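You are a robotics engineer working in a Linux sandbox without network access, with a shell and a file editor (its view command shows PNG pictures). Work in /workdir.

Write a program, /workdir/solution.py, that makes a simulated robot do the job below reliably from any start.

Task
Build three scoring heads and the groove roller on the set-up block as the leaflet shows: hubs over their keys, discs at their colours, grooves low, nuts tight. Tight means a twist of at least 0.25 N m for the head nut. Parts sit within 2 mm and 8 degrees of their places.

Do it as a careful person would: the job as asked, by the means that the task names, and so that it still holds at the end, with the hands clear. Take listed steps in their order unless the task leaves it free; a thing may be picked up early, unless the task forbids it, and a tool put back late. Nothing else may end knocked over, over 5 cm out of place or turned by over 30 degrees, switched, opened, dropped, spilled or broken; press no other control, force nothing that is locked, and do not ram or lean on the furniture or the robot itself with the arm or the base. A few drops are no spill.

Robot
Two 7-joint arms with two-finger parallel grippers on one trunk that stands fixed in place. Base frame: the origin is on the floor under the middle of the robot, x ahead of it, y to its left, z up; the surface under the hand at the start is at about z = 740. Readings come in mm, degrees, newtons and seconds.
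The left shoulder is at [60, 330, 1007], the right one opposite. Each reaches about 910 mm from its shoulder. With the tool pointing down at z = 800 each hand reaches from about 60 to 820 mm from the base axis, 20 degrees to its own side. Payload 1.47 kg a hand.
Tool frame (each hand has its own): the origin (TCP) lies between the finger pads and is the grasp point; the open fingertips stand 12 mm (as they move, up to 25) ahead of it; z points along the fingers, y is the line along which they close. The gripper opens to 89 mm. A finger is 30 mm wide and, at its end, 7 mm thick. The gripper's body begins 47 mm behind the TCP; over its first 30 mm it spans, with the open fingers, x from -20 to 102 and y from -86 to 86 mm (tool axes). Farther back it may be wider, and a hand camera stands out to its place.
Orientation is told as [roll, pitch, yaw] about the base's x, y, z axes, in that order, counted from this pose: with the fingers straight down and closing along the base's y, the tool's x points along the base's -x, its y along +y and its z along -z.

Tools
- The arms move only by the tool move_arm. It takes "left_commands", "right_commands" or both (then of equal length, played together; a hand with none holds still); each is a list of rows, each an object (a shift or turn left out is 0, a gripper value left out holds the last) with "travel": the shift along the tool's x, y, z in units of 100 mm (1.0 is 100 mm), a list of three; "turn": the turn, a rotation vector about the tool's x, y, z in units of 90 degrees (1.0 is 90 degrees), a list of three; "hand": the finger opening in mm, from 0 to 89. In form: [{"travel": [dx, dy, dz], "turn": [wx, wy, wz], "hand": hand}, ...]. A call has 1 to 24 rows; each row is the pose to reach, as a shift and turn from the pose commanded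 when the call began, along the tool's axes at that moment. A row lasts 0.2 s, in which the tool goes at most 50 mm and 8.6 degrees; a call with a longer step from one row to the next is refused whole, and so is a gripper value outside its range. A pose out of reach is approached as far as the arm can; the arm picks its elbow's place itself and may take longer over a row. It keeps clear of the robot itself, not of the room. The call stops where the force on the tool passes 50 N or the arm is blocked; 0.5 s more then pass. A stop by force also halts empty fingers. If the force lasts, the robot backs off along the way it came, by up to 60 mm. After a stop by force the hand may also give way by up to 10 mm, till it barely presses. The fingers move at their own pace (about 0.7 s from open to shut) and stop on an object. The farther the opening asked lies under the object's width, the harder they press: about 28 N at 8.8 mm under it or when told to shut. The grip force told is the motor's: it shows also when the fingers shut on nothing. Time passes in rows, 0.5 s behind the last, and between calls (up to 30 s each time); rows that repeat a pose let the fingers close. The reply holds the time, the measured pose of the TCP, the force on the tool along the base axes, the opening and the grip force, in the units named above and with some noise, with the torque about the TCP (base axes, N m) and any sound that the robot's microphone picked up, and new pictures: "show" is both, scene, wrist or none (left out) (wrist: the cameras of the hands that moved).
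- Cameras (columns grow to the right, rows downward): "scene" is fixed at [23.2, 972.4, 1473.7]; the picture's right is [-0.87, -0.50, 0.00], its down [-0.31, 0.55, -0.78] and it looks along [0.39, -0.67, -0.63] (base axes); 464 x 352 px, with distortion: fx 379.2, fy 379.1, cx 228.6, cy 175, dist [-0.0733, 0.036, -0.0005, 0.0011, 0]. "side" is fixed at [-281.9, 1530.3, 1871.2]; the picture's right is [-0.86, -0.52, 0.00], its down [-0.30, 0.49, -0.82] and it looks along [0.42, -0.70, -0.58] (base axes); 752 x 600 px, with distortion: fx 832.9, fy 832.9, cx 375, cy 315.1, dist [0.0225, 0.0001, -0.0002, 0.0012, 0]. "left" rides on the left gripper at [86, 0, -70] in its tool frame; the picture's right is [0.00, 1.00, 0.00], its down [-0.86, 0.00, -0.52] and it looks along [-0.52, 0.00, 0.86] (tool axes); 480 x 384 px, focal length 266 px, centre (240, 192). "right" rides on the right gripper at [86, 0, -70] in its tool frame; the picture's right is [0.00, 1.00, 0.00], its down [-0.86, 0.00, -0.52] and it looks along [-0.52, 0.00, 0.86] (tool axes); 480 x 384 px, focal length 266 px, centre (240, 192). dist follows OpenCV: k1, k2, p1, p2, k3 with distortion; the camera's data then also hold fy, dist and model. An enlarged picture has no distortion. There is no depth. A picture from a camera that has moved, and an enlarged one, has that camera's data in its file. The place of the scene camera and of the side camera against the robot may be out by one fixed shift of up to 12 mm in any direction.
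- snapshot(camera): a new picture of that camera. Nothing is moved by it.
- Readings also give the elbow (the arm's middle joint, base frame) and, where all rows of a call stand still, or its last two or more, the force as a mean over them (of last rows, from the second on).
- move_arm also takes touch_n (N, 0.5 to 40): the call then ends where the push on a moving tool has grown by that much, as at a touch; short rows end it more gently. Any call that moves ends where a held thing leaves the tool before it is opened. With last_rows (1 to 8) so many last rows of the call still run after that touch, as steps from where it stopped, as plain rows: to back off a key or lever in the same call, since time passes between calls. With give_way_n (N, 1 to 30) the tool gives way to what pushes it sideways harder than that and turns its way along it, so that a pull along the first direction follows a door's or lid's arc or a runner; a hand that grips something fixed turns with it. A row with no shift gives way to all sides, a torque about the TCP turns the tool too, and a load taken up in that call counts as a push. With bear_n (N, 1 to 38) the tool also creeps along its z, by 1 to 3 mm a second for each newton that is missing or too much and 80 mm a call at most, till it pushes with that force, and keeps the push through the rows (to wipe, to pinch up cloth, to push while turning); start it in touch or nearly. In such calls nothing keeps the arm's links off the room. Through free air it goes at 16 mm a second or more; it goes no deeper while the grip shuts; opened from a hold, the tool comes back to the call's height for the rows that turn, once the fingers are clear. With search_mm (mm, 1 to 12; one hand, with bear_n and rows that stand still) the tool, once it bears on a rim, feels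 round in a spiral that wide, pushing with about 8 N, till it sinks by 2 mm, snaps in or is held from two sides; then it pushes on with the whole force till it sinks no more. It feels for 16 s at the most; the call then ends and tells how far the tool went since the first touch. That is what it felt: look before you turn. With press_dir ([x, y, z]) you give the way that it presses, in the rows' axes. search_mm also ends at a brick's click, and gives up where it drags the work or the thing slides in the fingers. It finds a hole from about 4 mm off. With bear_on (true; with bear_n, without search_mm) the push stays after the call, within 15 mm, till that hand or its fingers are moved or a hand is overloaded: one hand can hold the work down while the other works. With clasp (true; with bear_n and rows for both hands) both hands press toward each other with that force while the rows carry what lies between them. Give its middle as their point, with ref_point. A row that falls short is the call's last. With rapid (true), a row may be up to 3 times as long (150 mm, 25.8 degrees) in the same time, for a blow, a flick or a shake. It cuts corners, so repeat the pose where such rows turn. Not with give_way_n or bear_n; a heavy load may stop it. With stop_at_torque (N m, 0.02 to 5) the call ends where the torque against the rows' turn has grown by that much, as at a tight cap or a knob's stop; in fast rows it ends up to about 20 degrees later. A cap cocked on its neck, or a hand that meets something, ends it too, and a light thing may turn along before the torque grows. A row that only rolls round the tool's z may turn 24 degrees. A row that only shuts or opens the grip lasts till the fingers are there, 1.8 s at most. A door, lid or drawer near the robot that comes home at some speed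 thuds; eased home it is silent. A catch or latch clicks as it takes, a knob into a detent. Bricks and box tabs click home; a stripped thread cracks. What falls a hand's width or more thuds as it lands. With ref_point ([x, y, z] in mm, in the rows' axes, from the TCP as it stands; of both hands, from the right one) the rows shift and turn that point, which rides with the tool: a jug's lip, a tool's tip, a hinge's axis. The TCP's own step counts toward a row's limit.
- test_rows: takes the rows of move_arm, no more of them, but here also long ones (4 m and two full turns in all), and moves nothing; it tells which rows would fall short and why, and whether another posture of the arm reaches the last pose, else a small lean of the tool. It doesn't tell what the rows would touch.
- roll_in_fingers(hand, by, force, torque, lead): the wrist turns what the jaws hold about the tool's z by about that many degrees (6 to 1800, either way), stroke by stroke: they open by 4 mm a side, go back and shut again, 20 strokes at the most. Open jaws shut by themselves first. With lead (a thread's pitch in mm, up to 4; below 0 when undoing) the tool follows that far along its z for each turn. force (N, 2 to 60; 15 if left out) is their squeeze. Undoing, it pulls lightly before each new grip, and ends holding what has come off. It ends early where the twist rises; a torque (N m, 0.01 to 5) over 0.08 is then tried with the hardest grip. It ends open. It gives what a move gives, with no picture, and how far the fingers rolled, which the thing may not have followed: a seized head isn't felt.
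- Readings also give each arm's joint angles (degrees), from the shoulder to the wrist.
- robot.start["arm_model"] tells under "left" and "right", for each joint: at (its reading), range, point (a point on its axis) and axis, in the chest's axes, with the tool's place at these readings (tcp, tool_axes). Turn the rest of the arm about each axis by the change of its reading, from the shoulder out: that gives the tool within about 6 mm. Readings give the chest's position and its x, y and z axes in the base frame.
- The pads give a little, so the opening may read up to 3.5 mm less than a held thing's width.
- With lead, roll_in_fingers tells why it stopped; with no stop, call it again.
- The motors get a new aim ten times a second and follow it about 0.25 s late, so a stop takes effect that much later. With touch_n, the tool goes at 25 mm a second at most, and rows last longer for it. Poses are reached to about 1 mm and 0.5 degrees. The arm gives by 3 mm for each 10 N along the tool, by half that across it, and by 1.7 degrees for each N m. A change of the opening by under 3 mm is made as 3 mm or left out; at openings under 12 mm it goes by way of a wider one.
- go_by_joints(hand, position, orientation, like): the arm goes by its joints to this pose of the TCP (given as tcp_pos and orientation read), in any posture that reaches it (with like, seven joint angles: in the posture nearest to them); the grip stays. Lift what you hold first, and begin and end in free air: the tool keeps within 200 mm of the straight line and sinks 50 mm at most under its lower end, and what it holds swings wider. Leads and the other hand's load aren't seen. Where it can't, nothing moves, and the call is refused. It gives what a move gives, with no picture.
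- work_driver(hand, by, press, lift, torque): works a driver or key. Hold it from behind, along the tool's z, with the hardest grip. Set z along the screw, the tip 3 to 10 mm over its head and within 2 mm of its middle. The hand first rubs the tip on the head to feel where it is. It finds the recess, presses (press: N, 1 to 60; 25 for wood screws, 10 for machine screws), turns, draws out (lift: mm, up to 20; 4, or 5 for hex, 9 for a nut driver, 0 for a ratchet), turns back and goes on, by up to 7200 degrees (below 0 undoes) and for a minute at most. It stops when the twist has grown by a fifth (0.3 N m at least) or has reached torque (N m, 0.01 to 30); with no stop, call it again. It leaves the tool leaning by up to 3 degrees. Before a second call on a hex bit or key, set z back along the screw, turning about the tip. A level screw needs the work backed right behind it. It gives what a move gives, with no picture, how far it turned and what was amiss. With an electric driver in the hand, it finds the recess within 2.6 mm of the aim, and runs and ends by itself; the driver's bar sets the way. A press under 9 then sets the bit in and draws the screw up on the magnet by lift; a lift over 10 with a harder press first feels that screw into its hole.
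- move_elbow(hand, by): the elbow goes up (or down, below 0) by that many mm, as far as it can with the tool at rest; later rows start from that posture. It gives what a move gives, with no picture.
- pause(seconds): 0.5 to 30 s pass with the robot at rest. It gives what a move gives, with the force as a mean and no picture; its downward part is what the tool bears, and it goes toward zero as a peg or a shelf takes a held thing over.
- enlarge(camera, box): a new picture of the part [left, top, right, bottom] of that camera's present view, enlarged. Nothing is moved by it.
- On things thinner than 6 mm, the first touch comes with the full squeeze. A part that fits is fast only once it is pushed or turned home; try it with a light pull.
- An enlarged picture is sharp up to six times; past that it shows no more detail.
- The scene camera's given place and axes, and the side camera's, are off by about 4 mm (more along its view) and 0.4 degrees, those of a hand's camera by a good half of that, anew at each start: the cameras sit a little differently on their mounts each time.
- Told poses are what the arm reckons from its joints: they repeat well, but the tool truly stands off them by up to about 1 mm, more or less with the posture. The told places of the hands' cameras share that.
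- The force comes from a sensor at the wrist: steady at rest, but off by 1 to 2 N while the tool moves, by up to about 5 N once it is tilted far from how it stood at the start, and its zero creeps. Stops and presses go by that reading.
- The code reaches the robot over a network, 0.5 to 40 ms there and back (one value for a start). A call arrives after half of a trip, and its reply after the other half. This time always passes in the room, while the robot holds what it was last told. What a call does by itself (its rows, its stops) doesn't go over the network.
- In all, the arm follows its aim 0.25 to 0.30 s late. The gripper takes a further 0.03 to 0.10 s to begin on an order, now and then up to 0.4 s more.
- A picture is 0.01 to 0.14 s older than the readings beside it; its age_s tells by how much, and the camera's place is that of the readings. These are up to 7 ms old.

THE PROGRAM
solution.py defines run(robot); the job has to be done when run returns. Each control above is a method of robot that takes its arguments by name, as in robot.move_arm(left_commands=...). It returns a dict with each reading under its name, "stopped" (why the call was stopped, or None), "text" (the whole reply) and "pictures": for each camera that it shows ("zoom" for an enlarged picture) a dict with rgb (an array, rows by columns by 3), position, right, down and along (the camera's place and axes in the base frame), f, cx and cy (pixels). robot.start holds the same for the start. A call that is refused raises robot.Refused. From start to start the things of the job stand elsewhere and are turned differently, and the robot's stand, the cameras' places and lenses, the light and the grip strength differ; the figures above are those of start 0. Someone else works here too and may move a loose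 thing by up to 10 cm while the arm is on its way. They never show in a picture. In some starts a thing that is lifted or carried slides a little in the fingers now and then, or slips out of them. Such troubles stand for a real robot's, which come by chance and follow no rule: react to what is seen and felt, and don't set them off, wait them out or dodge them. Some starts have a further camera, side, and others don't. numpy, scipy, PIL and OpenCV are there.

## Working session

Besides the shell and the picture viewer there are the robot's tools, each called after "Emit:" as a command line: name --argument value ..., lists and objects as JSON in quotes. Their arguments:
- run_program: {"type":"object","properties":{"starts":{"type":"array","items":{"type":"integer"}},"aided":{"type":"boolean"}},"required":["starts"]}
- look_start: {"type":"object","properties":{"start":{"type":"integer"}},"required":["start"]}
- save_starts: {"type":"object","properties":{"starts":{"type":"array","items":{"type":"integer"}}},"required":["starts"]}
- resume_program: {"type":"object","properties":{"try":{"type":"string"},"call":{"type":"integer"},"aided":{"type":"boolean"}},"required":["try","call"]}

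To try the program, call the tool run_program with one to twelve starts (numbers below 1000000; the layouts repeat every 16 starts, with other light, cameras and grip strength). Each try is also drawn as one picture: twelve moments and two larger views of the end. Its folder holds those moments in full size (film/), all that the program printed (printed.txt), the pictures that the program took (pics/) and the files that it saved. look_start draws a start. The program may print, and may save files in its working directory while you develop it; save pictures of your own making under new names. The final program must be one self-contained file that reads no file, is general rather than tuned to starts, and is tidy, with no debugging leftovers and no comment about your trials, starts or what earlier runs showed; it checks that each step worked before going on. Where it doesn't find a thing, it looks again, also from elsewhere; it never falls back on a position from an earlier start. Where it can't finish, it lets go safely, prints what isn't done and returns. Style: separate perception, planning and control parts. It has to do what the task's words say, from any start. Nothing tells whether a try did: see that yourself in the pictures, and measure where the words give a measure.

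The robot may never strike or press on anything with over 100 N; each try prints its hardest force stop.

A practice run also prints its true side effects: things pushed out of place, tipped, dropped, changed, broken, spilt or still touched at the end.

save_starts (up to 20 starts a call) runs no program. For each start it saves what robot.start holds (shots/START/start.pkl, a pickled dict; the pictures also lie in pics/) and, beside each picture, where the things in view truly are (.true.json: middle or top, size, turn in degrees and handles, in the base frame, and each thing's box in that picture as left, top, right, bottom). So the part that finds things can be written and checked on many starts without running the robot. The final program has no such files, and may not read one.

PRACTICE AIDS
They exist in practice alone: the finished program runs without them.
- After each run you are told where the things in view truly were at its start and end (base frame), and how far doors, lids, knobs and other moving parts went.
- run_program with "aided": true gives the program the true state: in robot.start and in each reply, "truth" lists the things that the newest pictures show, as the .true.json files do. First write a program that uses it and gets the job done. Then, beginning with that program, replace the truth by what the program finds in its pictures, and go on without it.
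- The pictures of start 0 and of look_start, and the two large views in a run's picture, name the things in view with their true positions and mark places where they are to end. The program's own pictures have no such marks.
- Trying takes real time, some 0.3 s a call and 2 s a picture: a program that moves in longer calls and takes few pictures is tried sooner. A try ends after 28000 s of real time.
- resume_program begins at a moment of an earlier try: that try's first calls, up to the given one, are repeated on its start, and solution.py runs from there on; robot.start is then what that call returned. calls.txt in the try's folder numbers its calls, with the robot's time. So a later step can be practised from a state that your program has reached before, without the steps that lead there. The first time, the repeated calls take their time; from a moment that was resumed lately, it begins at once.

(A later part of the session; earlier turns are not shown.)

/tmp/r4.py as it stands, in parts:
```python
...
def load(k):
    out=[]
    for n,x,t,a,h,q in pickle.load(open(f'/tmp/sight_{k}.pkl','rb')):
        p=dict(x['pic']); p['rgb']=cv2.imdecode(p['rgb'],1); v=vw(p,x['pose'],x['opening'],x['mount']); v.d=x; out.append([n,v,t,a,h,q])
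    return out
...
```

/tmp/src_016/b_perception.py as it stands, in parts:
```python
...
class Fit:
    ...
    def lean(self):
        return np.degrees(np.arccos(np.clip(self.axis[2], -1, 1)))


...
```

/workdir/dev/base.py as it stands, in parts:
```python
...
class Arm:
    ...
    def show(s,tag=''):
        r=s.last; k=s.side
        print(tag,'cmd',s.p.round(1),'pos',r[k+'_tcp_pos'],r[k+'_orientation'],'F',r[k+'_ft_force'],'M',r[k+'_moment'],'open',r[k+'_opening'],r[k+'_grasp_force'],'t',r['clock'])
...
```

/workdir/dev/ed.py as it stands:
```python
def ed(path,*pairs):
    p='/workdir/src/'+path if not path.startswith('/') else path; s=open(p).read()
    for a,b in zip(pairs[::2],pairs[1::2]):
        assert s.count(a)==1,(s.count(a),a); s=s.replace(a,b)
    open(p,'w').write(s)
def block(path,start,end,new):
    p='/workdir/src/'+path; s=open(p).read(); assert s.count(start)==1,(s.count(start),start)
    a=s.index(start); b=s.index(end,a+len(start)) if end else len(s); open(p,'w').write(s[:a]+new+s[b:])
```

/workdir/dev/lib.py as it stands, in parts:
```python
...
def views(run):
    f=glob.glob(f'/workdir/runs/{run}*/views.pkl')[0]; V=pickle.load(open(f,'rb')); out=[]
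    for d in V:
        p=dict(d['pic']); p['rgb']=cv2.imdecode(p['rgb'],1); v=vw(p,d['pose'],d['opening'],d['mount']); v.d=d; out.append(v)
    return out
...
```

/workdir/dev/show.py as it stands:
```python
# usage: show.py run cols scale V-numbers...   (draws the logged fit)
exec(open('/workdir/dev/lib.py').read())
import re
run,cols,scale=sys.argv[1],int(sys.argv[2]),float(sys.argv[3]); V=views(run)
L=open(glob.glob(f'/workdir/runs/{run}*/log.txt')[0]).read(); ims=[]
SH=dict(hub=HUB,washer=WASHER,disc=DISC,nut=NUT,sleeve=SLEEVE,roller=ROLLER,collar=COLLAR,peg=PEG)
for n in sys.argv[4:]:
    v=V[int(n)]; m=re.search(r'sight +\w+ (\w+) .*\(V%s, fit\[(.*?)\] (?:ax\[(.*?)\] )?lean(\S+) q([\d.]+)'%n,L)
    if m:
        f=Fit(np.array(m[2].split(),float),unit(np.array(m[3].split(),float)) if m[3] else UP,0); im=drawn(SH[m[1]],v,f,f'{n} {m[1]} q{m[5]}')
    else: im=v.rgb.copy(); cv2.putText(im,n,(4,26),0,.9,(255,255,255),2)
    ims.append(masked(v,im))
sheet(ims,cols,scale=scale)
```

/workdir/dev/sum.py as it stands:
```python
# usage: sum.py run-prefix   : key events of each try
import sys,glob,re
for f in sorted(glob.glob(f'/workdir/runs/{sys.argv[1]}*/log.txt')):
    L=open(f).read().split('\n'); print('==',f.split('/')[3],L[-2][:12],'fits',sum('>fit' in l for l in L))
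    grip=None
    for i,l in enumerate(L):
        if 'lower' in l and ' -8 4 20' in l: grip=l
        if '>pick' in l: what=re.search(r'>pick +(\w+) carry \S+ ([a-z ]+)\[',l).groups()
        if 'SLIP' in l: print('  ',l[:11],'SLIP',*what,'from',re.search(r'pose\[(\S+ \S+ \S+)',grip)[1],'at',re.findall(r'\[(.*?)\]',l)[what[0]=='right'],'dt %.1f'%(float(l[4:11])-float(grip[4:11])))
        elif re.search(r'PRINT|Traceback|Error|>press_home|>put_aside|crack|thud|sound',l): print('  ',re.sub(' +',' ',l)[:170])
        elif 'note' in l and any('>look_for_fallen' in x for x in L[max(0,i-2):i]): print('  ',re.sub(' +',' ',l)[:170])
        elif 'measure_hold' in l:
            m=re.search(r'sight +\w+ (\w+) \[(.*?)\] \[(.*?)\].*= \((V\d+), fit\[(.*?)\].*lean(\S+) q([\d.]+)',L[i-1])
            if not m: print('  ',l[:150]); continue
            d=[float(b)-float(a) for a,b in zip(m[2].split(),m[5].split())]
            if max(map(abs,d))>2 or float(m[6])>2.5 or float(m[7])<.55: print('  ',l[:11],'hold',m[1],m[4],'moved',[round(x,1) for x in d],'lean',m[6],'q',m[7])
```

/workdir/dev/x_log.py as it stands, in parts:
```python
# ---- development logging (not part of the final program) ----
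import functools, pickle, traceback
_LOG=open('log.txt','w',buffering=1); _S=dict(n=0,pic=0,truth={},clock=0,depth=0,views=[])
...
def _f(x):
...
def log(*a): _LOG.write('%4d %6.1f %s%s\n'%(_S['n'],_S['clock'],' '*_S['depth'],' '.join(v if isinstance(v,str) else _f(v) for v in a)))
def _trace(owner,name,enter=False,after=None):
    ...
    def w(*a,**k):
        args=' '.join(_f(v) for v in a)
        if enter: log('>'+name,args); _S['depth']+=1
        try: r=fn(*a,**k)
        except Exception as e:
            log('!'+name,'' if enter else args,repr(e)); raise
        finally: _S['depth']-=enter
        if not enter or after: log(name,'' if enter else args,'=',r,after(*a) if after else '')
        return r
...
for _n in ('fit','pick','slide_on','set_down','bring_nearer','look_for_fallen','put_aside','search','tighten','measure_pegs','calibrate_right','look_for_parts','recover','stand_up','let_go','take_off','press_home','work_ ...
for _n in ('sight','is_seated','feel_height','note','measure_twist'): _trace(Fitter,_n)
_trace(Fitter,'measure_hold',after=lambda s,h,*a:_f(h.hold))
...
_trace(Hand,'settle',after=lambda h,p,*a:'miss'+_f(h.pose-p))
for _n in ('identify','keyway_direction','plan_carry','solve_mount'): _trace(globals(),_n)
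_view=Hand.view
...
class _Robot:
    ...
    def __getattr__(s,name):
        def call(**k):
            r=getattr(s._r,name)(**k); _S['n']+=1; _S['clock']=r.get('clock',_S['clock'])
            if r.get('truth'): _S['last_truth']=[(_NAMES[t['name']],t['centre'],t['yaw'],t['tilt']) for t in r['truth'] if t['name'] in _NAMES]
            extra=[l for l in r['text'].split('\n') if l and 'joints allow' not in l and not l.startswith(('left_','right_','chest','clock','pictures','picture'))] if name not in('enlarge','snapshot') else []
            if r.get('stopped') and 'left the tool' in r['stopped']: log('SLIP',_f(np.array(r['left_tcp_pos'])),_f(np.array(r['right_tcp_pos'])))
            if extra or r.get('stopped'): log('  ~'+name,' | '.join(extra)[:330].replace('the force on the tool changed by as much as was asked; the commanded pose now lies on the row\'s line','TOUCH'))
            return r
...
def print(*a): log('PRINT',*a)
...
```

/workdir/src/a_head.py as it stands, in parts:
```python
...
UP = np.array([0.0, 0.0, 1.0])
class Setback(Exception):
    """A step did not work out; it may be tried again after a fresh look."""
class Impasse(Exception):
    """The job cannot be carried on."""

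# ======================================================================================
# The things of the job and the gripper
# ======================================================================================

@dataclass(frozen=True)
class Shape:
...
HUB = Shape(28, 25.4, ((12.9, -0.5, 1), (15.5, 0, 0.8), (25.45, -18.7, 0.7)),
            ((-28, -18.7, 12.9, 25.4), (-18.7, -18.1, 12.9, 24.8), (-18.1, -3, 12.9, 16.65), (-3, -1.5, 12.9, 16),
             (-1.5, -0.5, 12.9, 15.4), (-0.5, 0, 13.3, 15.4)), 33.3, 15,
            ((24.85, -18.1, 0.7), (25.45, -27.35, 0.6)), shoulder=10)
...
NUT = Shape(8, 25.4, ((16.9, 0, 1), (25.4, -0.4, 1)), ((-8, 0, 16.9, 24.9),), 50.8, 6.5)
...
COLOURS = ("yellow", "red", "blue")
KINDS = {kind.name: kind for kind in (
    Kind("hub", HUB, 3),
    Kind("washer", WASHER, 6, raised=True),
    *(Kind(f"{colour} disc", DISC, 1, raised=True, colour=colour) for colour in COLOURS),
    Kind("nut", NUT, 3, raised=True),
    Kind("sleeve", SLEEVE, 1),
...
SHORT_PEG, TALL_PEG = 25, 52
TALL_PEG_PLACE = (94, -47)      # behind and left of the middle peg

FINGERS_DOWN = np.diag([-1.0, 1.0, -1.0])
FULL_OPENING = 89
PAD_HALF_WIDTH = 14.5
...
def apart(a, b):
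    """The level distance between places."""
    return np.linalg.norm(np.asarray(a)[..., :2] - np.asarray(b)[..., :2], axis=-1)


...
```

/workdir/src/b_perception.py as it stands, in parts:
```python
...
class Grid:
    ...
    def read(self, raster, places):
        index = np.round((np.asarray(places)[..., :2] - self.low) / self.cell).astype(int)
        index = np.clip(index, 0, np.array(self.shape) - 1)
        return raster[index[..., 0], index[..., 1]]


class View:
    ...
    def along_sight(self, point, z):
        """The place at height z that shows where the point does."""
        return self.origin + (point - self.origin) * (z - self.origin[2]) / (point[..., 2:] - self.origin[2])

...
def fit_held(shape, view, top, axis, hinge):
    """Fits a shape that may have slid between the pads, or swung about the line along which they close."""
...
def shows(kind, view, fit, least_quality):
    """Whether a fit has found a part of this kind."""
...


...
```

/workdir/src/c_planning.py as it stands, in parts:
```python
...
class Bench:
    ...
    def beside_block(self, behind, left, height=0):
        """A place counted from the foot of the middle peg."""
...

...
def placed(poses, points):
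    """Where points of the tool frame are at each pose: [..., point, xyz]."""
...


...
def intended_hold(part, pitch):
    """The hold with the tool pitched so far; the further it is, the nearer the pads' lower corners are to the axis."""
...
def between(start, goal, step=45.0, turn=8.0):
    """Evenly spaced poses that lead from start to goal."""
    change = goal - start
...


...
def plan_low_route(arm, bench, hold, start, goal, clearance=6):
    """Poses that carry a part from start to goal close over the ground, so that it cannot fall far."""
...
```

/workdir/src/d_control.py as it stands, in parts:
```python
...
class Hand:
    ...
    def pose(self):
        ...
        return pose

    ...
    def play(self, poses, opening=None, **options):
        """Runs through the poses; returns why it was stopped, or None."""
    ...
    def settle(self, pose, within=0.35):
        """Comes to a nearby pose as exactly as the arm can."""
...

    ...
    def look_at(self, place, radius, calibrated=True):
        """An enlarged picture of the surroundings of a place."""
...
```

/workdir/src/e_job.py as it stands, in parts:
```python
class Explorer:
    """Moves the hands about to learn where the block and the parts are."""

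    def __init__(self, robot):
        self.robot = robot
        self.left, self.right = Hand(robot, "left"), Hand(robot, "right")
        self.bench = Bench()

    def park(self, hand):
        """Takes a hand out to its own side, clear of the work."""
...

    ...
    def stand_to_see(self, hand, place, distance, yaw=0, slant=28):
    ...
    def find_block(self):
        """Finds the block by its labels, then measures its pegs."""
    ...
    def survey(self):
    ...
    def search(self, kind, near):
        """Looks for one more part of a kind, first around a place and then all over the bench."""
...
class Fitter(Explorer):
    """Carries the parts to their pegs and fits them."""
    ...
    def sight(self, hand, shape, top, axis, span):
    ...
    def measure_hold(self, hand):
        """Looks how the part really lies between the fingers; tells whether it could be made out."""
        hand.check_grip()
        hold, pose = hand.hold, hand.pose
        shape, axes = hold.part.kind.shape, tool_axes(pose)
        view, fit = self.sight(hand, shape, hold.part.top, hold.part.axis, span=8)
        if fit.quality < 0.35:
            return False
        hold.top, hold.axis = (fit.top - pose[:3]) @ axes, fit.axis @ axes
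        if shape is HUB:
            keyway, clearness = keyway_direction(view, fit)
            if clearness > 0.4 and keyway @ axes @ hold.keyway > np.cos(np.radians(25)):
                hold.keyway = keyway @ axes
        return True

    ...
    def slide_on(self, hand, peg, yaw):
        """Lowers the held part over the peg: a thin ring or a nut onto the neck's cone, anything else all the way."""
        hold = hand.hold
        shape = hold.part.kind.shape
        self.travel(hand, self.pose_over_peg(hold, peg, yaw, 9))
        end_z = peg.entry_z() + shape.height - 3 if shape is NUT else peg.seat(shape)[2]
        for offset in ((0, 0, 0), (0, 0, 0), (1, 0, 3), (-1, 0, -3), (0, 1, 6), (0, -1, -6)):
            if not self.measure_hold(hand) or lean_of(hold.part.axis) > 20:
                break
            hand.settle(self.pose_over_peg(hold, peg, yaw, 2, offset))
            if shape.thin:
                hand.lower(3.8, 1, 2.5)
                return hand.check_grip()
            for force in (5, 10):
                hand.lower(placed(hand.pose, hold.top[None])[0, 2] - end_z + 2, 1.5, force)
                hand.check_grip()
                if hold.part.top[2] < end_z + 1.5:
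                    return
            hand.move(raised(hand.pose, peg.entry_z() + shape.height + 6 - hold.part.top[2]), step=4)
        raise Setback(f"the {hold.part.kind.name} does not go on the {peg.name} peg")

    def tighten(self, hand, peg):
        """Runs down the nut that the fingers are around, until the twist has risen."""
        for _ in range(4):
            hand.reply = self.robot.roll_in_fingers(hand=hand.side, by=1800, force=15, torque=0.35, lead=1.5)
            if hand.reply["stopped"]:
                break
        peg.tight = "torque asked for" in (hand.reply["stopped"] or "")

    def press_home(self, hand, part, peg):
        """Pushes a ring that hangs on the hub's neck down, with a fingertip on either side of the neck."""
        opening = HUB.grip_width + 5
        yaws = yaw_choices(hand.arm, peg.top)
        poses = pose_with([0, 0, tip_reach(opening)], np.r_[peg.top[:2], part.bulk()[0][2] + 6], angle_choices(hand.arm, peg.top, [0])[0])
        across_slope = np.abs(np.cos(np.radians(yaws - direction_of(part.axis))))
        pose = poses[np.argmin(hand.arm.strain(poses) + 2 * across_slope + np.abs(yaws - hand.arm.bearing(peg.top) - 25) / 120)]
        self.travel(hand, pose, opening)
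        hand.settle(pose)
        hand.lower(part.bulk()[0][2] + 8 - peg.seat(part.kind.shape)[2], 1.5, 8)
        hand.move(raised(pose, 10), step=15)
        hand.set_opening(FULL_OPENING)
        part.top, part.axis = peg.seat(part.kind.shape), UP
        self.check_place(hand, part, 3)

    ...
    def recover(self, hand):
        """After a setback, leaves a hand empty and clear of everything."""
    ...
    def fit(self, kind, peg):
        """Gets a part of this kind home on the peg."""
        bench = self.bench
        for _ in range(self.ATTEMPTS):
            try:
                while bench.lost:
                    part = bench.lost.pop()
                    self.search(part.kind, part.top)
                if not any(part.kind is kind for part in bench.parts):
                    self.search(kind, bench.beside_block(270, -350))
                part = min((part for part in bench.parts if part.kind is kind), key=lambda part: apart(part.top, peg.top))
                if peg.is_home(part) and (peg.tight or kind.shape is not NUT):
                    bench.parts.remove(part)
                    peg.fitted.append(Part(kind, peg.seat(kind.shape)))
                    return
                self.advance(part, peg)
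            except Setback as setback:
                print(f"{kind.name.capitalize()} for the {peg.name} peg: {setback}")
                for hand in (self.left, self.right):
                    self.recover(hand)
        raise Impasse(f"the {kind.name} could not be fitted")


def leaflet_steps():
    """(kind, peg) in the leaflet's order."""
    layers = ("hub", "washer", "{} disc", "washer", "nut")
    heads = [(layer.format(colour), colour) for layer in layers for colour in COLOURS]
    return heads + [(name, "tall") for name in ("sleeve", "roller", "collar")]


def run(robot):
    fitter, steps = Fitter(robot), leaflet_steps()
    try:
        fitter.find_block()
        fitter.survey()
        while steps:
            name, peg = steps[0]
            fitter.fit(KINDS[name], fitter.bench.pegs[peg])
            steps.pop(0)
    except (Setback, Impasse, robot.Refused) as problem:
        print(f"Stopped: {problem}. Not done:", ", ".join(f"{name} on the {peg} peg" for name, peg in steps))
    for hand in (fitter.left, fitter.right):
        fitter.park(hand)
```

```bash
cd /workdir; cat > /tmp/e.py <<'E'
exec(open('/workdir/dev/ed.py').read())
ed('a_head.py',"""TALL_PEG_PLACE = (94, -47)      # behind and left of the middle peg
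""","""TALL_PEG_PLACE = (94, -47)      # behind and left of the middle peg
THREAD_LEAD = 1.5
NUT_TORQUE = 0.35               # N m, with a margin over the 0.25 asked for
""")
ed('e_job.py',
"class Explorer:","""# ======================================================================================
# The job
# ======================================================================================

class Explorer:""",
"""        view, fit = self.sight(hand, shape, hold.part.top, hold.part.axis, span=8)
        if fit.quality < 0.35:
""","""        view = hand.look_at(hold.part.top - hold.part.axis * shape.height / 3, shape.extent + 12)
        fit = fit_held(shape, view, hold.part.top, hold.part.axis, hinge=axes[:, 1])
        if fit.quality < 0.4:
""",
"""        for offset in ((0, 0, 0), (0, 0, 0), (1, 0, 3)""","""        slack = 1.5 if shape in (HUB, NUT) else 5
        for offset in ((0, 0, 0), (0, 0, 0), (1, 0, 3)""",
"< end_z + 1.5:","< end_z + slack:")
block('e_job.py',"    def tighten(","    def press_home(",'''    def tighten(self, hand, peg):
        """Runs down the nut that the fingers are around until the twist has risen, keeping them level with it."""
        nut, seat, bout = hand.hold.part, peg.seat(NUT), 440
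        for _ in range(7):
            hand.reply = self.robot.roll_in_fingers(hand=hand.side, by=bout, force=15, torque=NUT_TORQUE, lead=THREAD_LEAD)
            if hand.reply["stopped"]:
                break
            nut.top = np.r_[seat[:2], max(nut.top[2] - THREAD_LEAD * bout / 360, seat[2] + 0.7)]
            hand.settle(intended_hold(nut, 0).poses(nut.top, hand.pose[5]), within=0.6)
        peg.tight = "torque asked for" in (hand.reply["stopped"] or "")

''')
block('e_job.py',"        raise Impasse(f\"the {kind.name} could not be fitted\")",None,'''        raise Impasse(f"the {kind.name} could not be fitted")

    def inspect(self):
        """Looks at the block from above; returns the pegs whose topmost part is not seen at home."""
        hand, amiss = self.left, []
        self.stand_to_see(hand, self.bench.beside_block(30, 0, 50), 260, yaw=20)
        for peg in self.bench.pegs.values():
            part = peg.fitted[-1]
            view, fit = self.sight(hand, part.kind.shape, part.top, UP, span=5)
            if not shows(part.kind, view, fit, 0.4) or apart(view.along_sight(fit.top, part.top[2]), part.top) > 3:
                amiss.append(peg)
        return amiss

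    def withdraw(self):
        """Leaves both hands empty and well above the bench."""
        for hand in (self.right, self.left):
            try:
                self.recover(hand)
                if hand.pose[2] < self.bench.z + 220:
                    self.park(hand)
            except (Setback, self.robot.Refused) as problem:
                print(f"The {hand.side} hand could not be drawn back: {problem}")


def leaflet_steps():
    """(kind, peg) in the leaflet's order."""
    layers = ("hub", "washer", "{} disc", "washer", "nut")
    heads = [(layer.format(colour), colour) for layer in layers for colour in COLOURS]
    return heads + [(name, "tall") for name in ("sleeve", "roller", "collar")]


def run(robot):
    fitter, steps = Fitter(robot), leaflet_steps()
    try:
        fitter.find_block()
        fitter.survey()
        while steps:
            name, peg = steps[0]
            fitter.fit(KINDS[name], fitter.bench.pegs[peg])
            steps.pop(0)
        for peg in fitter.inspect():
            print(f"Not confirmed: the {peg.fitted[-1].kind.name} on the {peg.name} peg")
    except (Setback, Impasse, robot.Refused) as problem:
        print(f"Stopped: {problem}. Not done:", ", ".join(f"{name} on the {peg} peg" for name, peg in steps) or "the last look")
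    fitter.withdraw()
''')
ed('/workdir/dev/x_log.py',"for _n in ('identify',","for _n in ('fit_held','identify',",
"for _n in ('sight',","for _n in ('inspect','sight',",
"args=' '.join(_f(v) for v in a)","args=re.sub(' +',' ',' '.join(_f(v) for v in a))",
"import functools,","import re, functools,",
"log('  ~'+name,","log('  ~'+name,_f(np.array(r['left_tcp_pos'])) if name=='roll_in_fingers' else '',")
open('/workdir/dev/sum.py','w').write(r'''# usage: sum.py run-prefix   : key events of each try
import sys,glob,re
for f in sorted(glob.glob(f'/workdir/runs/{sys.argv[1]}*/log.txt')):
    L=open(f).read().split('\n'); print('==',f.split('/')[3],L[-2][:12],'fits',sum('>fit' in l for l in L))
    grip=None; holds=0
    for i,l in enumerate(L):
        short=re.sub(' +',' ',l)
        if 'lower' in l and ' -8 4 20' in l: grip=l
        if '>pick' in l: what=re.search(r'>pick +(\w+) carry \S+ ([a-z ]+)\[',l).groups(); holds=0
        if 'SLIP' in l: print('  ',l[:11],'SLIP',*what,'from',re.search(r'pose\[(\S+ \S+ \S+)',grip)[1],'at',re.findall(r'\[(.*?)\]',l)[what[0]=='right'],'dt %.1f'%(float(l[4:11])-float(grip[4:11])))
        elif 'PRINT' in l and ('left the tool' in l or 'DROPPED' in l): pass
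        elif re.search(r'PRINT|DROP|Traceback|Error|>press_home|>put_aside|crack|thud|sound|shut on nothing|hold nothing',l): print('  ',short[:150])
        elif 'note' in l and any('>look_for_fallen' in x for x in L[max(0,i-2):i]): print('  ',re.sub(r'note (.*?)\[.*? (V\d+)',r'found \1 \2',short)[:110])
        elif 'fit_held' in l:
            m=re.search(r'fit_held (\w+) (V\d+) \[(.*?)\].*= fit\[(.*?)\].*lean(\S+) q([\d.]+)',l); holds+=1
            d=[float(b)-float(a) for a,b in zip(m[3].split(),m[4].split())]
            if max(map(abs,d))>2.5 or float(m[5])>2.5 or float(m[6])<.52 or holds>1: print('  ',l[:11],'hold#%d'%holds,m[1],m[2],'moved',[round(x,1) for x in d],'lean',m[5],'q',m[6])
''')
ed('/workdir/dev/show.py',"    if m:\n","    m=m or re.search(r'fit_held (\\w+) V%s .*= fit\\[(.*?)\\] (?:ax\\[(.*?)\\] )?lean(\\S+) q([\\d.]+)'%n,L) or re.search(r'note +(?:\\w+ )?(\\w+)\\[.* V%s fit\\[(.*?)\\] (?:ax\\[(.*?)\\] )?lean(\\S+) q([\\d.]+)'%n,L)\n    if m:\n")
open('/workdir/dev/x_drop.py','w').write(r'''

# ---- development harness: lets parts fall on purpose to exercise the recovery ----
_D=dict(armed=False,rng=None,left=dict(DROPS))
_travel=Explorer.travel
def _t(self,hand,goal,opening=None):
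    if hand.hold:
        name=hand.hold.part.kind.name.split()[-1]
        if _D['armed'] and _D['left'].get(name,0)>0:
            _D['left'][name]-=1; _D['armed']=False
            corners=np.vstack([hand.pose,plan_low_route(hand.arm,self.bench,hand.hold,hand.pose,goal)])
            poses=np.concatenate([between(a,b,15) for a,b in zip(corners,corners[1:])])
            k=int(np.clip(_D['rng'].uniform(*SHARE)*len(poses),2,len(poses)-1))
            other=self.right if hand is self.left else self.left
            if hand.arm.sign*(goal[1]-other.pose[1])<420: self.park(other)
            hand.play(poses[:k]); hand.play(poses[k:k+3],hand.hold.part.kind.shape.grip_width+9)
            log('DROP',name,'row %d/%d'%(k,len(poses)),placed(hand.pose,hand.hold.top[None])[0])
            raise Setback('DROPPED')
    return _travel(self,hand,goal,opening)
Explorer.travel=_t
_fit=Fitter.fit
def _ft(self,kind,peg):
    _D['armed']=True
    if _D['rng'] is None: _D['rng']=np.random.default_rng(int(abs(self.robot.start['left_tcp_pos'][0])*10)+SEED)
    if kind.name in SKIP: return
    try: _fit(self,kind,peg)
    except Impasse as e: log('PRINT IMPASSE',str(e)); self.bench.lost.clear()
Fitter.fit=_ft
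''')
E
python3 /tmp/e.py; printf '\nDROPS=dict(hub=2,washer=4,disc=3,nut=1,sleeve=1,roller=1,collar=1); SHARE=(.1,.7); SEED=0; SKIP=()\n' > /tmp/cfg.py; ./build.sh dev/x_log.py /tmp/cfg.py dev/x_drop.py
```

```text
(no output)
```

Emit:
run_program --starts '[0]' --aided true

```text
start 0: the program ran to its end; ended at 2972 s after 1260 calls; force stops 2, the hardest at 50 N; side effects: groove sleeve on the floor; picture: runs/018_start0/film.png
truly, at the start (base frame, mm): head hub middle [403.0, 60.0, 754.0], turned -109.0 degrees; head washer middle [412.0, 629.0, 759.0], turned -87.0 degrees; yellow head disc middle [613.0, 543.0, 758.0], turned -87.0 degrees; head washer middle [418.0, 531.0, 759.0], turned -87.0 degrees; head hub middle [470.0, -59.0, 754.0], turned 20.0 degrees; head washer middle [423.0, 433.0, 759.0], turned -87.0 degrees; red head disc middle [619.0, 445.0, 758.0], turned -17.0 degrees; head washer middle [510.0, 635.0, 759.0], turned -87.0 degrees; head hub middle [428.0, -138.0, 754.0], turned 105.0 degrees; head washer middle [516.0, 537.0, 759.0], turned -87.0 degrees; blue head disc middle [608.0, 640.0, 758.0], turned 53.0 degrees; head washer middle [521.0, 439.0, 759.0], turned -87.0 degrees; bearing sleeve middle [437.0, 140.0, 773.0], turned -160.0 degrees; groove roller middle [656.0, -142.0, 760.0], turned 128.0 degrees; end collar middle [695.0, -237.0, 746.0], turned -58.0 degrees; head nut middle [563.0, 6.0, 761.0], turned -94.0 degrees
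truly, at the end (base frame, mm): head hub middle [547.0, 314.0, 768.0], turned -93.0 degrees; head washer middle [547.0, 126.0, 771.0], turned -157.0 degrees; yellow head disc middle [547.0, 314.0, 768.0], turned 142.0 degrees; head washer middle [547.0, 314.0, 771.0], turned -127.0 degrees; head hub middle [547.0, 220.0, 768.0], turned -92.0 degrees; head washer middle [547.0, 220.0, 765.0], turned -113.0 degrees; red head disc middle [623.0, 300.0, 755.0], turned -33.0 degrees; head washer middle [547.0, 220.0, 769.0], turned -136.0 degrees; head hub middle [547.0, 126.0, 768.0], turned -91.0 degrees; head washer middle [547.0, 126.0, 765.0], turned -135.0 degrees; blue head disc middle [547.0, 125.0, 768.0], turned 4.0 degrees; head washer middle [547.0, 314.0, 765.0], turned -170.0 degrees; bearing sleeve middle [484.0, 681.0, 18.0], turned 134.0 degrees; groove roller middle [641.0, 174.0, 774.0], turned 126.0 degrees; end collar middle [634.0, 41.0, 746.0], turned -51.0 degrees; head nut middle [547.0, 314.0, 777.0], turned -118.0 degrees
```

```bash
cd /workdir; python3 dev/sum.py 018 | cut -c1-135
```

```text
== 018_start0 1260 2972.1  fits 18
    82 97.6 DROP hub row 22/42 [429.1 252.8 774.3]
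    82 97.6 !slide_on Setback('DROPPED')
    86 101.3 found hub V49 fit[409.1 243.7 767.2] ax[0.002 -0.001 1.000] lean0.1 q0.62 = None 
     97  124.8 hold#1 hub V53 moved [-1.6, -0.3, -4.5] lean 19.6 q 0.47
    105  134.5 hold#2 hub V54 moved [11.6, 3.0, 4.7] lean 6.9 q 0.37
    105 134.5 PRINT Hub for the yellow peg: the hub does not go on the yellow peg
    105 134.5 >put_aside left
    107  139.5 hold#3 hub V55 moved [4.6, 10.2, 5.0] lean 6.0 q 0.40
    115 148.6 PRINT While putting a part aside: the hub is not where it should be
    119 153.5 found hub V58 fit[427.1 268.6 767.2] ax[0.005 -0.003 1.000] lean0.3 q0.60 = None 
    126 171.3 PRINT Hub for the yellow peg: the fingers met something beside the hub
    128 174.7 ~move_arm heard: thud
    156 212.7 DROP hub row 8/48 [424.5 30.6 774.0]
    156 212.7 !slide_on Setback('DROPPED')
    160 218.8 found hub V70 fit[437.5 4.8 767.0] ax[0.004 -0.003 1.000] lean0.3 q0.74 = None 
    208 308.8 DROP washer row 9/16 [535.4 342.1 795.6]
    208 308.8 !slide_on Setback('DROPPED')
    212 312.0 found washer V85 fit[518.9 382.5 755.3] ax[0.001 0.084 0.996] lean4.8 q0.87 = None 
    227 334.9 PRINT Washer for the yellow peg: the washer is not where it should be
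    231 338.0 found washer V92 fit[546.5 314.7 779.1] ax[0.122 -0.088 0.989] lean8.6 q0.80 = None 
    231 338.0 >press_home left washer[546.5 314.7 779.1]ax[0.122 -0.088 0.989] yellow-peg
    247 365.3 DROP washer row 15/35 [434.8 287.2 752.5]
    247 365.3 !slide_on Setback('DROPPED')
    251 369.0 found washer V98 fit[424.1 315.2 744.1] ax[0.005 -0.001 1.000] lean0.3 q0.99 = None 
    279 409.8 DROP washer row 23/57 [439.5 320.3 753.0]
    279 409.8 !slide_on Setback('DROPPED')
    283 413.5 found washer V108 fit[446.7 343.7 743.9] ax[0.004 -0.001 1.000] lean0.2 q0.98 = None 
    313 456.9 DROP disc row 16/31 [539.2 409.8 777.2]
    313 456.9 !slide_on Setback('DROPPED')
    317 460.4 found yellow disc V118 fit[528.4 433.2 760.2] ax[0.079 -0.073 0.994] lean6.2 q0.99 = None 
    347 503.8 DROP disc row 17/31 [617.7 272.5 769.3]
    347 503.8 !slide_on Setback('DROPPED')
    351 507.2 found red disc V128 fit[626.8 297.2 755.6] ax[-0.007 -0.008 1.000] lean0.6 q0.95 = None 
    359 518.7 PRINT Red disc for the red peg: the red disc is not in the left hand
    363 522.4 found red disc V133 fit[625.0 298.1 755.6] ax[-0.007 -0.006 1.000] lean0.5 q0.97 = None 
    371 535.7 PRINT Red disc for the red peg: the red disc is not in the left hand
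    375 539.6 found red disc V138 fit[624.5 295.9 755.7] ax[-0.006 -0.005 1.000] lean0.4 q0.96 = None 
    383 551.1 PRINT Red disc for the red peg: the red disc is not in the left hand
    387 554.9 found red disc V143 fit[625.0 294.0 755.7] ax[-0.007 -0.006 1.000] lean0.6 q0.93 = None 
    395 565.9 PRINT Red disc for the red peg: the red disc is not in the left hand
    399 569.6 found red disc V148 fit[623.9 300.4 755.7] ax[-0.006 -0.006 1.000] lean0.5 q0.95 = None 
    407 582.2 PRINT Red disc for the red peg: the red disc is not in the left hand
    411 585.9 found red disc V153 fit[623.5 299.1 755.8] ax[-0.005 -0.006 1.000] lean0.4 q0.94 = None 
    419 597.3 PRINT Red disc for the red peg: the red disc is not in the left hand
    423 601.1 found red disc V158 fit[624.0 303.0 755.8] ax[-0.006 -0.006 1.000] lean0.5 q0.96 = None 
    431 613.3 PRINT Red disc for the red peg: the red disc is not in the left hand
    435 617.0 found red disc V163 fit[622.9 302.9 755.6] ax[-0.005 -0.005 1.000] lean0.4 q0.97 = None 
    443 629.2 PRINT Red disc for the red peg: the red disc is not in the left hand
    447 632.9 found red disc V168 fit[622.8 302.2 755.6] ax[-0.005 -0.006 1.000] lean0.4 q0.94 = None 
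    456 646.1 PRINT Red disc for the red peg: the red disc is not in the left hand
    457 647.7 PRINT IMPASSE the red disc could not be fitted
    467 662.5 DROP disc row 16/61 [625.9 467.4 776.0]
    467 662.5 !slide_on Setback('DROPPED')
    471 666.2 found blue disc V176 fit[626.2 494.9 759.3] ax[-0.003 -0.008 1.000] lean0.5 q0.96 = None 
    479  678.0 SLIP left blue disc from 607.2 641.6 781.2 at 626.7 493.9 781.1 dt 20.8
    479 678.0 PRINT Blue disc for the blue peg: the blue disc is not in the left hand
    483 681.8 found blue disc V181 fit[629.9 490.1 759.7] ax[0.155 0.025 0.988] lean9.0 q0.97 = None 
    495  705.6 hold#1 disc V185 moved [-1.1, -0.4, -2.8] lean 5.9 q 0.90
    513 727.8 DROP washer row 12/29 [486.5 414.6 778.1]
    513 727.8 !slide_on Setback('DROPPED')
    517 731.3 found washer V191 fit[472.5 440.3 760.9] ax[0.003 -0.001 1.000] lean0.2 q0.92 = None 
    527  748.2 hold#1 washer V195 moved [-1.4, 0.0, -2.8] lean 0.1 q 0.76
    588 837.4 DROP nut row 24/44 [618.8 226.2 791.9]
    588 837.4 !slide_on Setback('DROPPED')
    592 843.0 found nut V211 fit[614.2 211.4 762.6] ax[-0.001 -0.005 1.000] lean0.3 q0.78 = None 
    598 859.3 PRINT Nut for the yellow peg: the nut is not where it should be
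    602 865.7 found nut V216 fit[613.9 211.3 762.8] ax[0.001 -0.010 1.000] lean0.6 q0.69 = None 
    688 1377.1 PRINT Sleeve for the tall peg: the sleeve is not where it should be
    800 1719.2 found sleeve V320 fit[552.4 -13.7 832.3] ax[-0.022 -0.103 0.994] lean6.1 q0.50 = None 
    803 1735.7 PRINT Sleeve for the tall peg: the sleeve is not where it should be
    814 1763.5 found sleeve V331 fit[550.0 -90.8 833.7] ax[-0.134 -0.080 0.988] lean9.0 q0.55 = None 
    817 1780.3 PRINT Sleeve for the tall peg: the sleeve is not where it should be
    828 1815.6 found sleeve V342 fit[541.4 -173.8 835.0] ax[-0.142 0.045 0.989] lean8.6 q0.56 = None 
    831 1833.0 PRINT Sleeve for the tall peg: the sleeve is not where it should be
    876 1995.2 found sleeve V379 fit[538.2 -70.6 834.0] ax[-0.125 0.060 0.990] lean8.0 q0.58 = None 
    879 2010.9 PRINT Sleeve for the tall peg: the sleeve is not where it should be
    909 2099.7 found sleeve V407 fit[560.4 13.7 833.9] ax[-0.102 0.084 0.991] lean7.6 q0.56 = None 
    912 2124.0 PRINT Sleeve for the tall peg: the sleeve is not where it should be
    989 2394.9 found sleeve V474 fit[544.1 -78.1 834.4] ax[-0.247 -0.036 0.968] lean14.4 q0.54 = None 
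    992 2410.9 PRINT Sleeve for the tall peg: the sleeve is not where it should be
   1005 2447.4 found sleeve V487 fit[539.3 -169.4 834.4] ax[-0.180 -0.110 0.978] lean12.2 q0.55 = None 
   1008 2475.7 PRINT Sleeve for the tall peg: the sleeve is not where it should be
   1023 2519.6 found sleeve V500 fit[558.7 -81.0 833.3] ax[0.090 0.112 0.990] lean8.3 q0.56 = None 
   1028 2548.2 PRINT Sleeve for the tall peg: the sleeve is not where it should be
   1040 2584.2 found sleeve V512 fit[545.9 -169.7 834.7] ax[0.070 0.073 0.995] lean5.8 q0.55 = None 
   1043 2606.5 PRINT Sleeve for the tall peg: the sleeve is not where it should be
   1043 2606.5 PRINT IMPASSE the sleeve could not be fitted
   1053 2621.5 DROP roller row 7/38 [640.5 -60.7 788.4]
   1053 2621.5 !slide_on Setback('DROPPED')
   1057 2625.1 found roller V519 fit[639.7 -61.9 778.9] ax[0.001 -0.003 1.000] lean0.2 q0.70 = None 
   1104 2734.6 DROP collar row 7/31 [686.1 -149.7 761.3]
   1104 2734.6 !set_down Setback('DROPPED')
   1104 2734.6 !bring_nearer Setback('DROPPED')
   1109 2746.0 found collar V535 fit[684.3 -169.5 752.8] ax[0.004 -0.003 1.000] lean0.3 q0.89 = None 
   1254 2965.8 PRINT IMPASSE the collar could not be fitted
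```

```bash
cd /workdir; awk '$1>=74 && $1<=140' runs/018_start0/log.txt | sed 's/  */ /g; s/= None//' | grep -v -E "settle|note|measure_hold" | cut -c1-185 | head -60; python3 dev/show.py 018 5 .75 47 48 49 51 52 53 54 55 56 58
```

```text
 74 84.2 sight left hub [402.4 61.5 768.1] [0.000 0.000 1.000] 12 = (V46, fit[403.0 60.8 767.4] lean0.0 q0.77) 
 74 84.2 keyway_direction V46 fit[403.0 60.8 767.4] lean0.0 q0.77 = ([-0.945 0.327 0.000], 2.47) 
 76 87.9 lower left 25.07 3 4 = 0.47 pose[402.2 61.0 778.4 -0.1 0.2 1.7] F[-0.400 -0.300 0.100] M-0.01 open45.6
 77 87.9 sight left hub [402.4 60.8 768.1] [0.000 0.000 1.000] 4 = (V47, fit[403.1 61.1 767.5] lean0.0 q0.76) 
 77 87.9 keyway_direction V47 fit[403.1 61.1 767.5] lean0.0 q0.76 = ([-0.943 0.331 0.000], 1.91) 
 78 89.5 set_opening left 23.30  pose[402.1 61.0 778.5 -0.2 0.2 1.7] F[-0.200 -0.100 0.300] M0.00 open32.8
 79 90.5 lower left -8 4 20 = -1.10 pose[402.9 60.5 785.4 -0.2 0.2 1.7] F[-0.4 -0.4 -1.9] M-0.01 open32.8
 79 90.5 >slide_on left yellow-peg 23.20
 82 97.6 DROP hub row 22/42 [429.1 252.8 774.3]
 82 97.6 !slide_on Setback('DROPPED')
 82 97.6 PRINT Hub for the yellow peg: DROPPED
 82 97.6 >recover left
 83 99.0 >recover right
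 83 99.0 >search hub [429.1 252.8 774.3]
 84 101.3 >look_for_fallen left hub [429.1 252.8 752.1]
 86 101.3 keyway_direction V49 fit[409.1 243.7 767.2] ax[0.002 -0.001 1.000] lean0.1 q0.62 = ([-0.994 0.106 0.002], 1.58) 
 86 101.3 plan_carry hub[408.8 243.6 768.1] key174 ([546.4 314.6 782.3]) (0, -8, -15, 10) yellow-peg = carry c0.8 hub[408.8 243.6 768.1] key174 hold[0.0 0.0 9.8] ax[0.000 0.000 -1.000] 
 86 101.3 >pick left carry c0.8 hub[408.8 243.6 768.1] key174 hold[0.0 0.0 9.8] ax[0.000 0.000 -1.000] yaw16 -> [546.4 314.6 782.3] yaw23
 89 113.1 sight left hub [408.8 243.6 768.1] [0.000 0.000 1.000] 12 = (V51, fit[409.2 243.4 767.6] lean0.0 q0.76) 
 89 113.1 keyway_direction V51 fit[409.2 243.4 767.6] lean0.0 q0.76 = ([-0.994 0.109 0.000], 2.06) 
 91 116.8 lower left 25.27 3 4 = -0.53 pose[408.2 243.5 777.4 -0.2 -0.1 16.2] F[-0.100 -0.100 0.300] M0.00 open45.2
 92 116.8 sight left hub [408.8 243.3 768.1] [0.000 0.000 1.000] 4 = (V52, fit[409.5 243.3 767.6] lean0.0 q0.80) 
 92 116.8 keyway_direction V52 fit[409.5 243.3 767.6] lean0.0 q0.80 = ([-0.993 0.120 0.000], 1.96) 
 93 118.2 set_opening left 23.30  pose[408.3 243.5 777.6 -0.2 -0.1 16.2] F[0.500 -0.100 0.300] M0.01 open32.8
 94 119.2 lower left -8 4 20 = 0.40 pose[408.8 243.2 786.0 -0.2 -0.1 16.2] F[-0.7 -0.2 -1.6] M-0.01 open32.8
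 94 119.2 >slide_on left yellow-peg 23.20
 97 124.8 fit_held hub V53 [546.8 314.6 816.5] [-0.000 -0.008 1.000] = fit[545.2 314.3 812.0] ax[0.309 0.130 0.942] lean19.6 q0.47 
 97 124.8 keyway_direction V53 fit[545.2 314.3 812.0] ax[0.309 0.130 0.942] lean19.6 q0.47 = ([-0.727 0.671 0.146], 0.12) 
 102 131.4 ~move_arm stopped in row 5 (left hand): TOUCH, as far along as the tool got
 102 131.4 lower left 19.85 1.50 5 = 18.35 pose[540.0 313.7 812.0 1.0 -19.2 24.0] F[-0.600 -0.100 0.500] M-0.01 open32.4
 103 133.0 ~move_arm stopped in row 5 (left hand): TOUCH, as far along as the tool got
 103 133.0 lower left 18.35 1.50 10 = 18.15 pose[539.0 313.1 811.8 1.0 -19.2 23.9] F[-1.7 -0.7 0.7] M0.00 open32.4
 105 134.5 fit_held hub V54 [542.8 314.7 813.4] [0.013 -0.006 1.000] = fit[554.4 317.7 818.1] ax[0.119 0.011 0.993] lean6.9 q0.37 
 105 134.5 !slide_on Setback('the hub does not go on the yellow peg')
 105 134.5 PRINT Hub for the yellow peg: the hub does not go on the yellow peg
 105 134.5 >recover left
 105 134.5 >put_aside left
 105 134.5 >set_down left [448.0 315.0 768.1] 69.00
 107 139.5 fit_held hub V55 [446.8 315.3 777.5] [0.002 -0.001 1.000] = fit[451.4 325.5 782.5] ax[0.022 0.102 0.995] lean6.0 q0.40 
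 107 139.5 keyway_direction V55 fit[451.4 325.5 782.5] ax[0.022 0.102 0.995] lean6.0 q0.40 = ([0.863 0.501 -0.071], 0.21) 
 112 145.9 ~move_arm stopped in row 5 (left hand): TOUCH, as far along as the tool got
 112 145.9 lower left 16 1.50 3 = 11.60 pose[442.7 299.0 777.4 1.4 -25.5 69.0] F[-0.7 -0.4 -1.5] M-0.03 open32.4
 112 145.9 >let_go left [448.4 313.5 768.1]
 113 147.2 set_opening left 45.30  pose[442.7 299.2 777.9 1.4 -25.5 68.9] F[-0.600 0.400 0.400] M-0.06 open44.9
 115 148.6 sight left hub [448.4 313.5 768.1] [0.000 0.000 1.000] 4 = (V56, fit[452.4 315.4 769.1] lean0.0 q0.05) 
 115 148.6 !let_go Setback('the hub is not where it should be')
 115 148.6 !set_down Setback('the hub is not where it should be')
 115 148.6 !put_aside Setback('the hub is not where it should be')
 115 148.6 PRINT While putting a part aside: the hub is not where it should be
 116 150.0 >recover right
 116 150.0 >search hub [448.4 313.5 768.1]
 117 153.5 >look_for_fallen left hub [448.4 313.5 752.1]
 119 153.5 keyway_direction V58 fit[427.1 268.6 767.2] ax[0.005 -0.003 1.000] lean0.3 q0.60 = ([-0.718 -0.696 0.001], 2.13) 
 119 153.5 plan_carry hub[426.8 268.6 768.1] key-136 ([546.4 314.6 782.3]) (0, -8, -15, 10) yellow-peg = carry c1.0 hub[426.8 268.6 768.1] key-136 hold[0.0 0.0 9.8] ax[0.000 0.000 -1.00
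 119 153.5 >pick left carry c1.0 hub[426.8 268.6 768.1] key-136 hold[0.0 0.0 9.8] ax[0.000 0.000 -1.000] yaw66 -> [546.4 314.6 782.3] yaw23
 122 166.8 sight left hub [426.8 268.6 768.1] [0.000 0.000 1.000] 12 = (V60, fit[427.1 268.6 767.5] lean0.0 q0.76) 
 122 166.8 keyway_direction V60 fit[427.1 268.6 767.5] lean0.0 q0.76 = ([-0.718 -0.696 0.000], 2.74) 
 126 171.3 ~move_arm stopped in row 4 (left hand): TOUCH, as far along as the tool got
 126 171.3 lower left 24.77 3 4 = 20.67 pose[426.2 268.8 798.6 -0.2 0.1 65.6] F[-3.4 0.8 2.9] M-0.01 open47.6
 126 171.3 !pick Setback('the fingers met something beside the hub')
```

View /tmp/a.png

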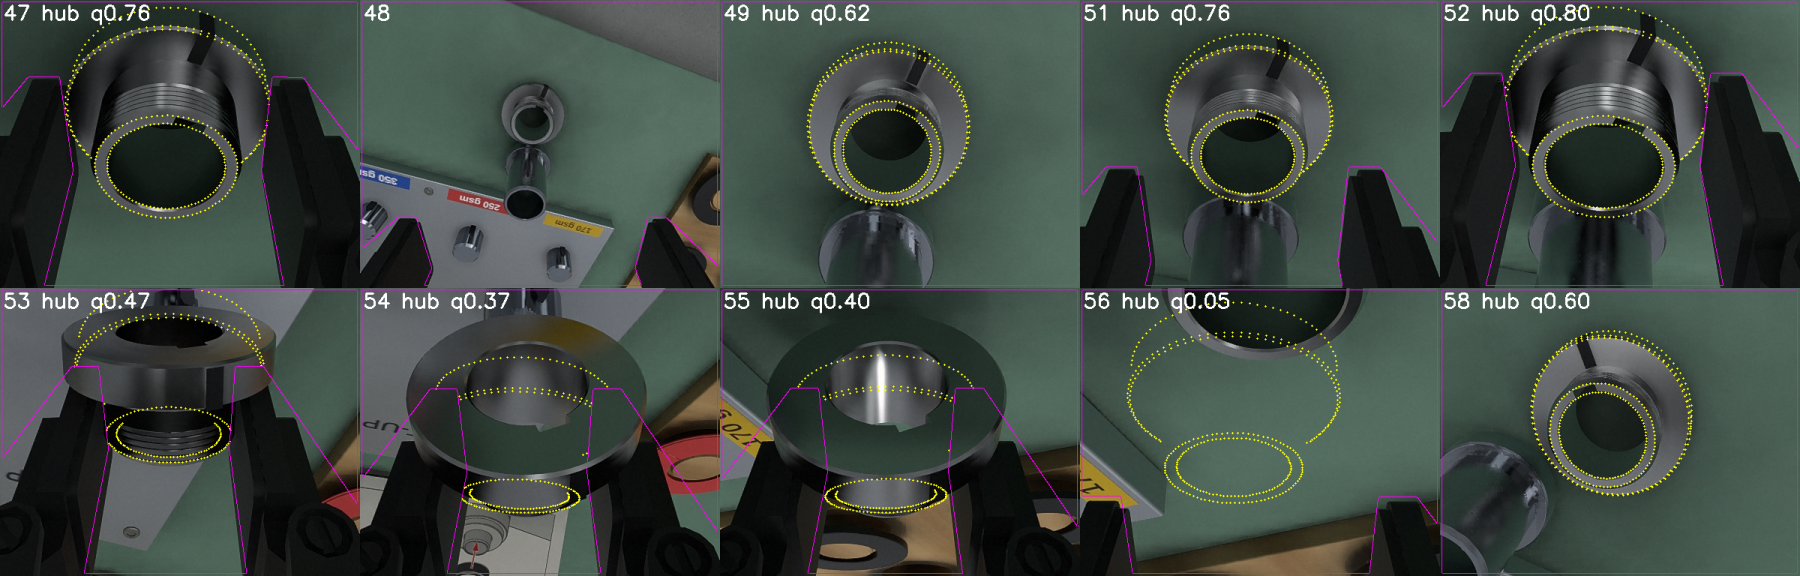

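```bash
cd /workdir; cat > /tmp/tr.py <<'E'
import pickle,glob,sys,numpy as np
V=pickle.load(open(glob.glob(f'/workdir/runs/{sys.argv[1]}*/views.pkl')[0],'rb')); last=None
for i,d in enumerate(V):
    t=[(np.round(c).astype(int).tolist(),round(tl)) for n,c,y,tl in d['truth'] or [] if n==sys.argv[2]]
    if t and t!=last: print('V',i,'call',d['call'],t,'tcp',d['pose'][:3].round()); last=t
E
python3 /tmp/tr.py 018 sleeve | head -12; grep -n "sleeve" runs/018_start0/log.txt | head -4 | cut -c1-170; awk '$1>=68 && $1<=74' runs/018_start0/log.txt | cut -c1-150 | tail -5; python3 dev/show.py 018 3 1 44 45 50
```

```text
V 1 call 3 [([437, 140, 773], 0)] tcp [435. 212. 961.]
V 45 call 73 [([413, 212, 773], 0)] tcp [401.  62. 815.]
V 48 call 85 [([454, 252, 773], 0)] tcp [419. 250. 890.]
V 53 call 97 [([471, 242, 773], 0)] tcp [546. 314. 826.]
V 59 call 121 [([472, 241, 773], 0)] tcp [430. 268. 821.]
V 61 call 129 [([313, 104, 70], 74)] tcp [427. 268. 814.]
V 62 call 130 [([354, 143, 92], 61)] tcp [427. 268. 814.]
V 63 call 133 [([484, 681, 18], 95)] tcp [427. 269. 778.]
18:  39   51.3  identify V19 [450.9 130.1 768.1] [740.1 757.1] = (sleeve, fit[436.9 140.7 805.3] lean0.0 q0.75) 
19:  39   51.3  note  sleeve[436.9 140.7 805.3] V19 fit[436.9 140.7 805.3] lean0.0 q0.75 = None 
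1026: 685 1372.3 >fit  sleeve tall-peg
1027: 685 1372.3  plan_carry  sleeve[436.6 140.9 806.1] ([640.4 174.1 820.1]) (0, -8, -15, 10) tall-peg = carry c0.1 sleeve[436.6 140.9 806.1] hold[0.0 0.0 -3.1] ax[0.000
  70   75.9  plan_carry  hub[402.4 61.5 768.1] key160 ([546.4 314.6 782.3]) (0, -8, -15, 10) yellow-peg = carry c0.2 hub[402.4 61.5 768.1] key160 hold
  70   75.9  >pick  left carry c0.2 hub[402.4 61.5 768.1] key160 hold[0.0 0.0 9.8] ax[0.000 0.000 -1.000] yaw2 -> [546.4 314.6 782.3] yaw23
  74   84.2   sight  left hub [402.4 61.5 768.1] [0.000 0.000 1.000] 12 = (V46, fit[403.0 60.8 767.4] lean0.0 q0.77) 
  74   84.2   keyway_direction V46 fit[403.0 60.8 767.4] lean0.0 q0.77 = ([-0.945 0.327 0.000], 2.47) 
  74   84.2   note  hub[402.4 61.5 768.1] key160 V46 fit[403.0 60.8 767.4] lean0.0 q0.77 = None 
```

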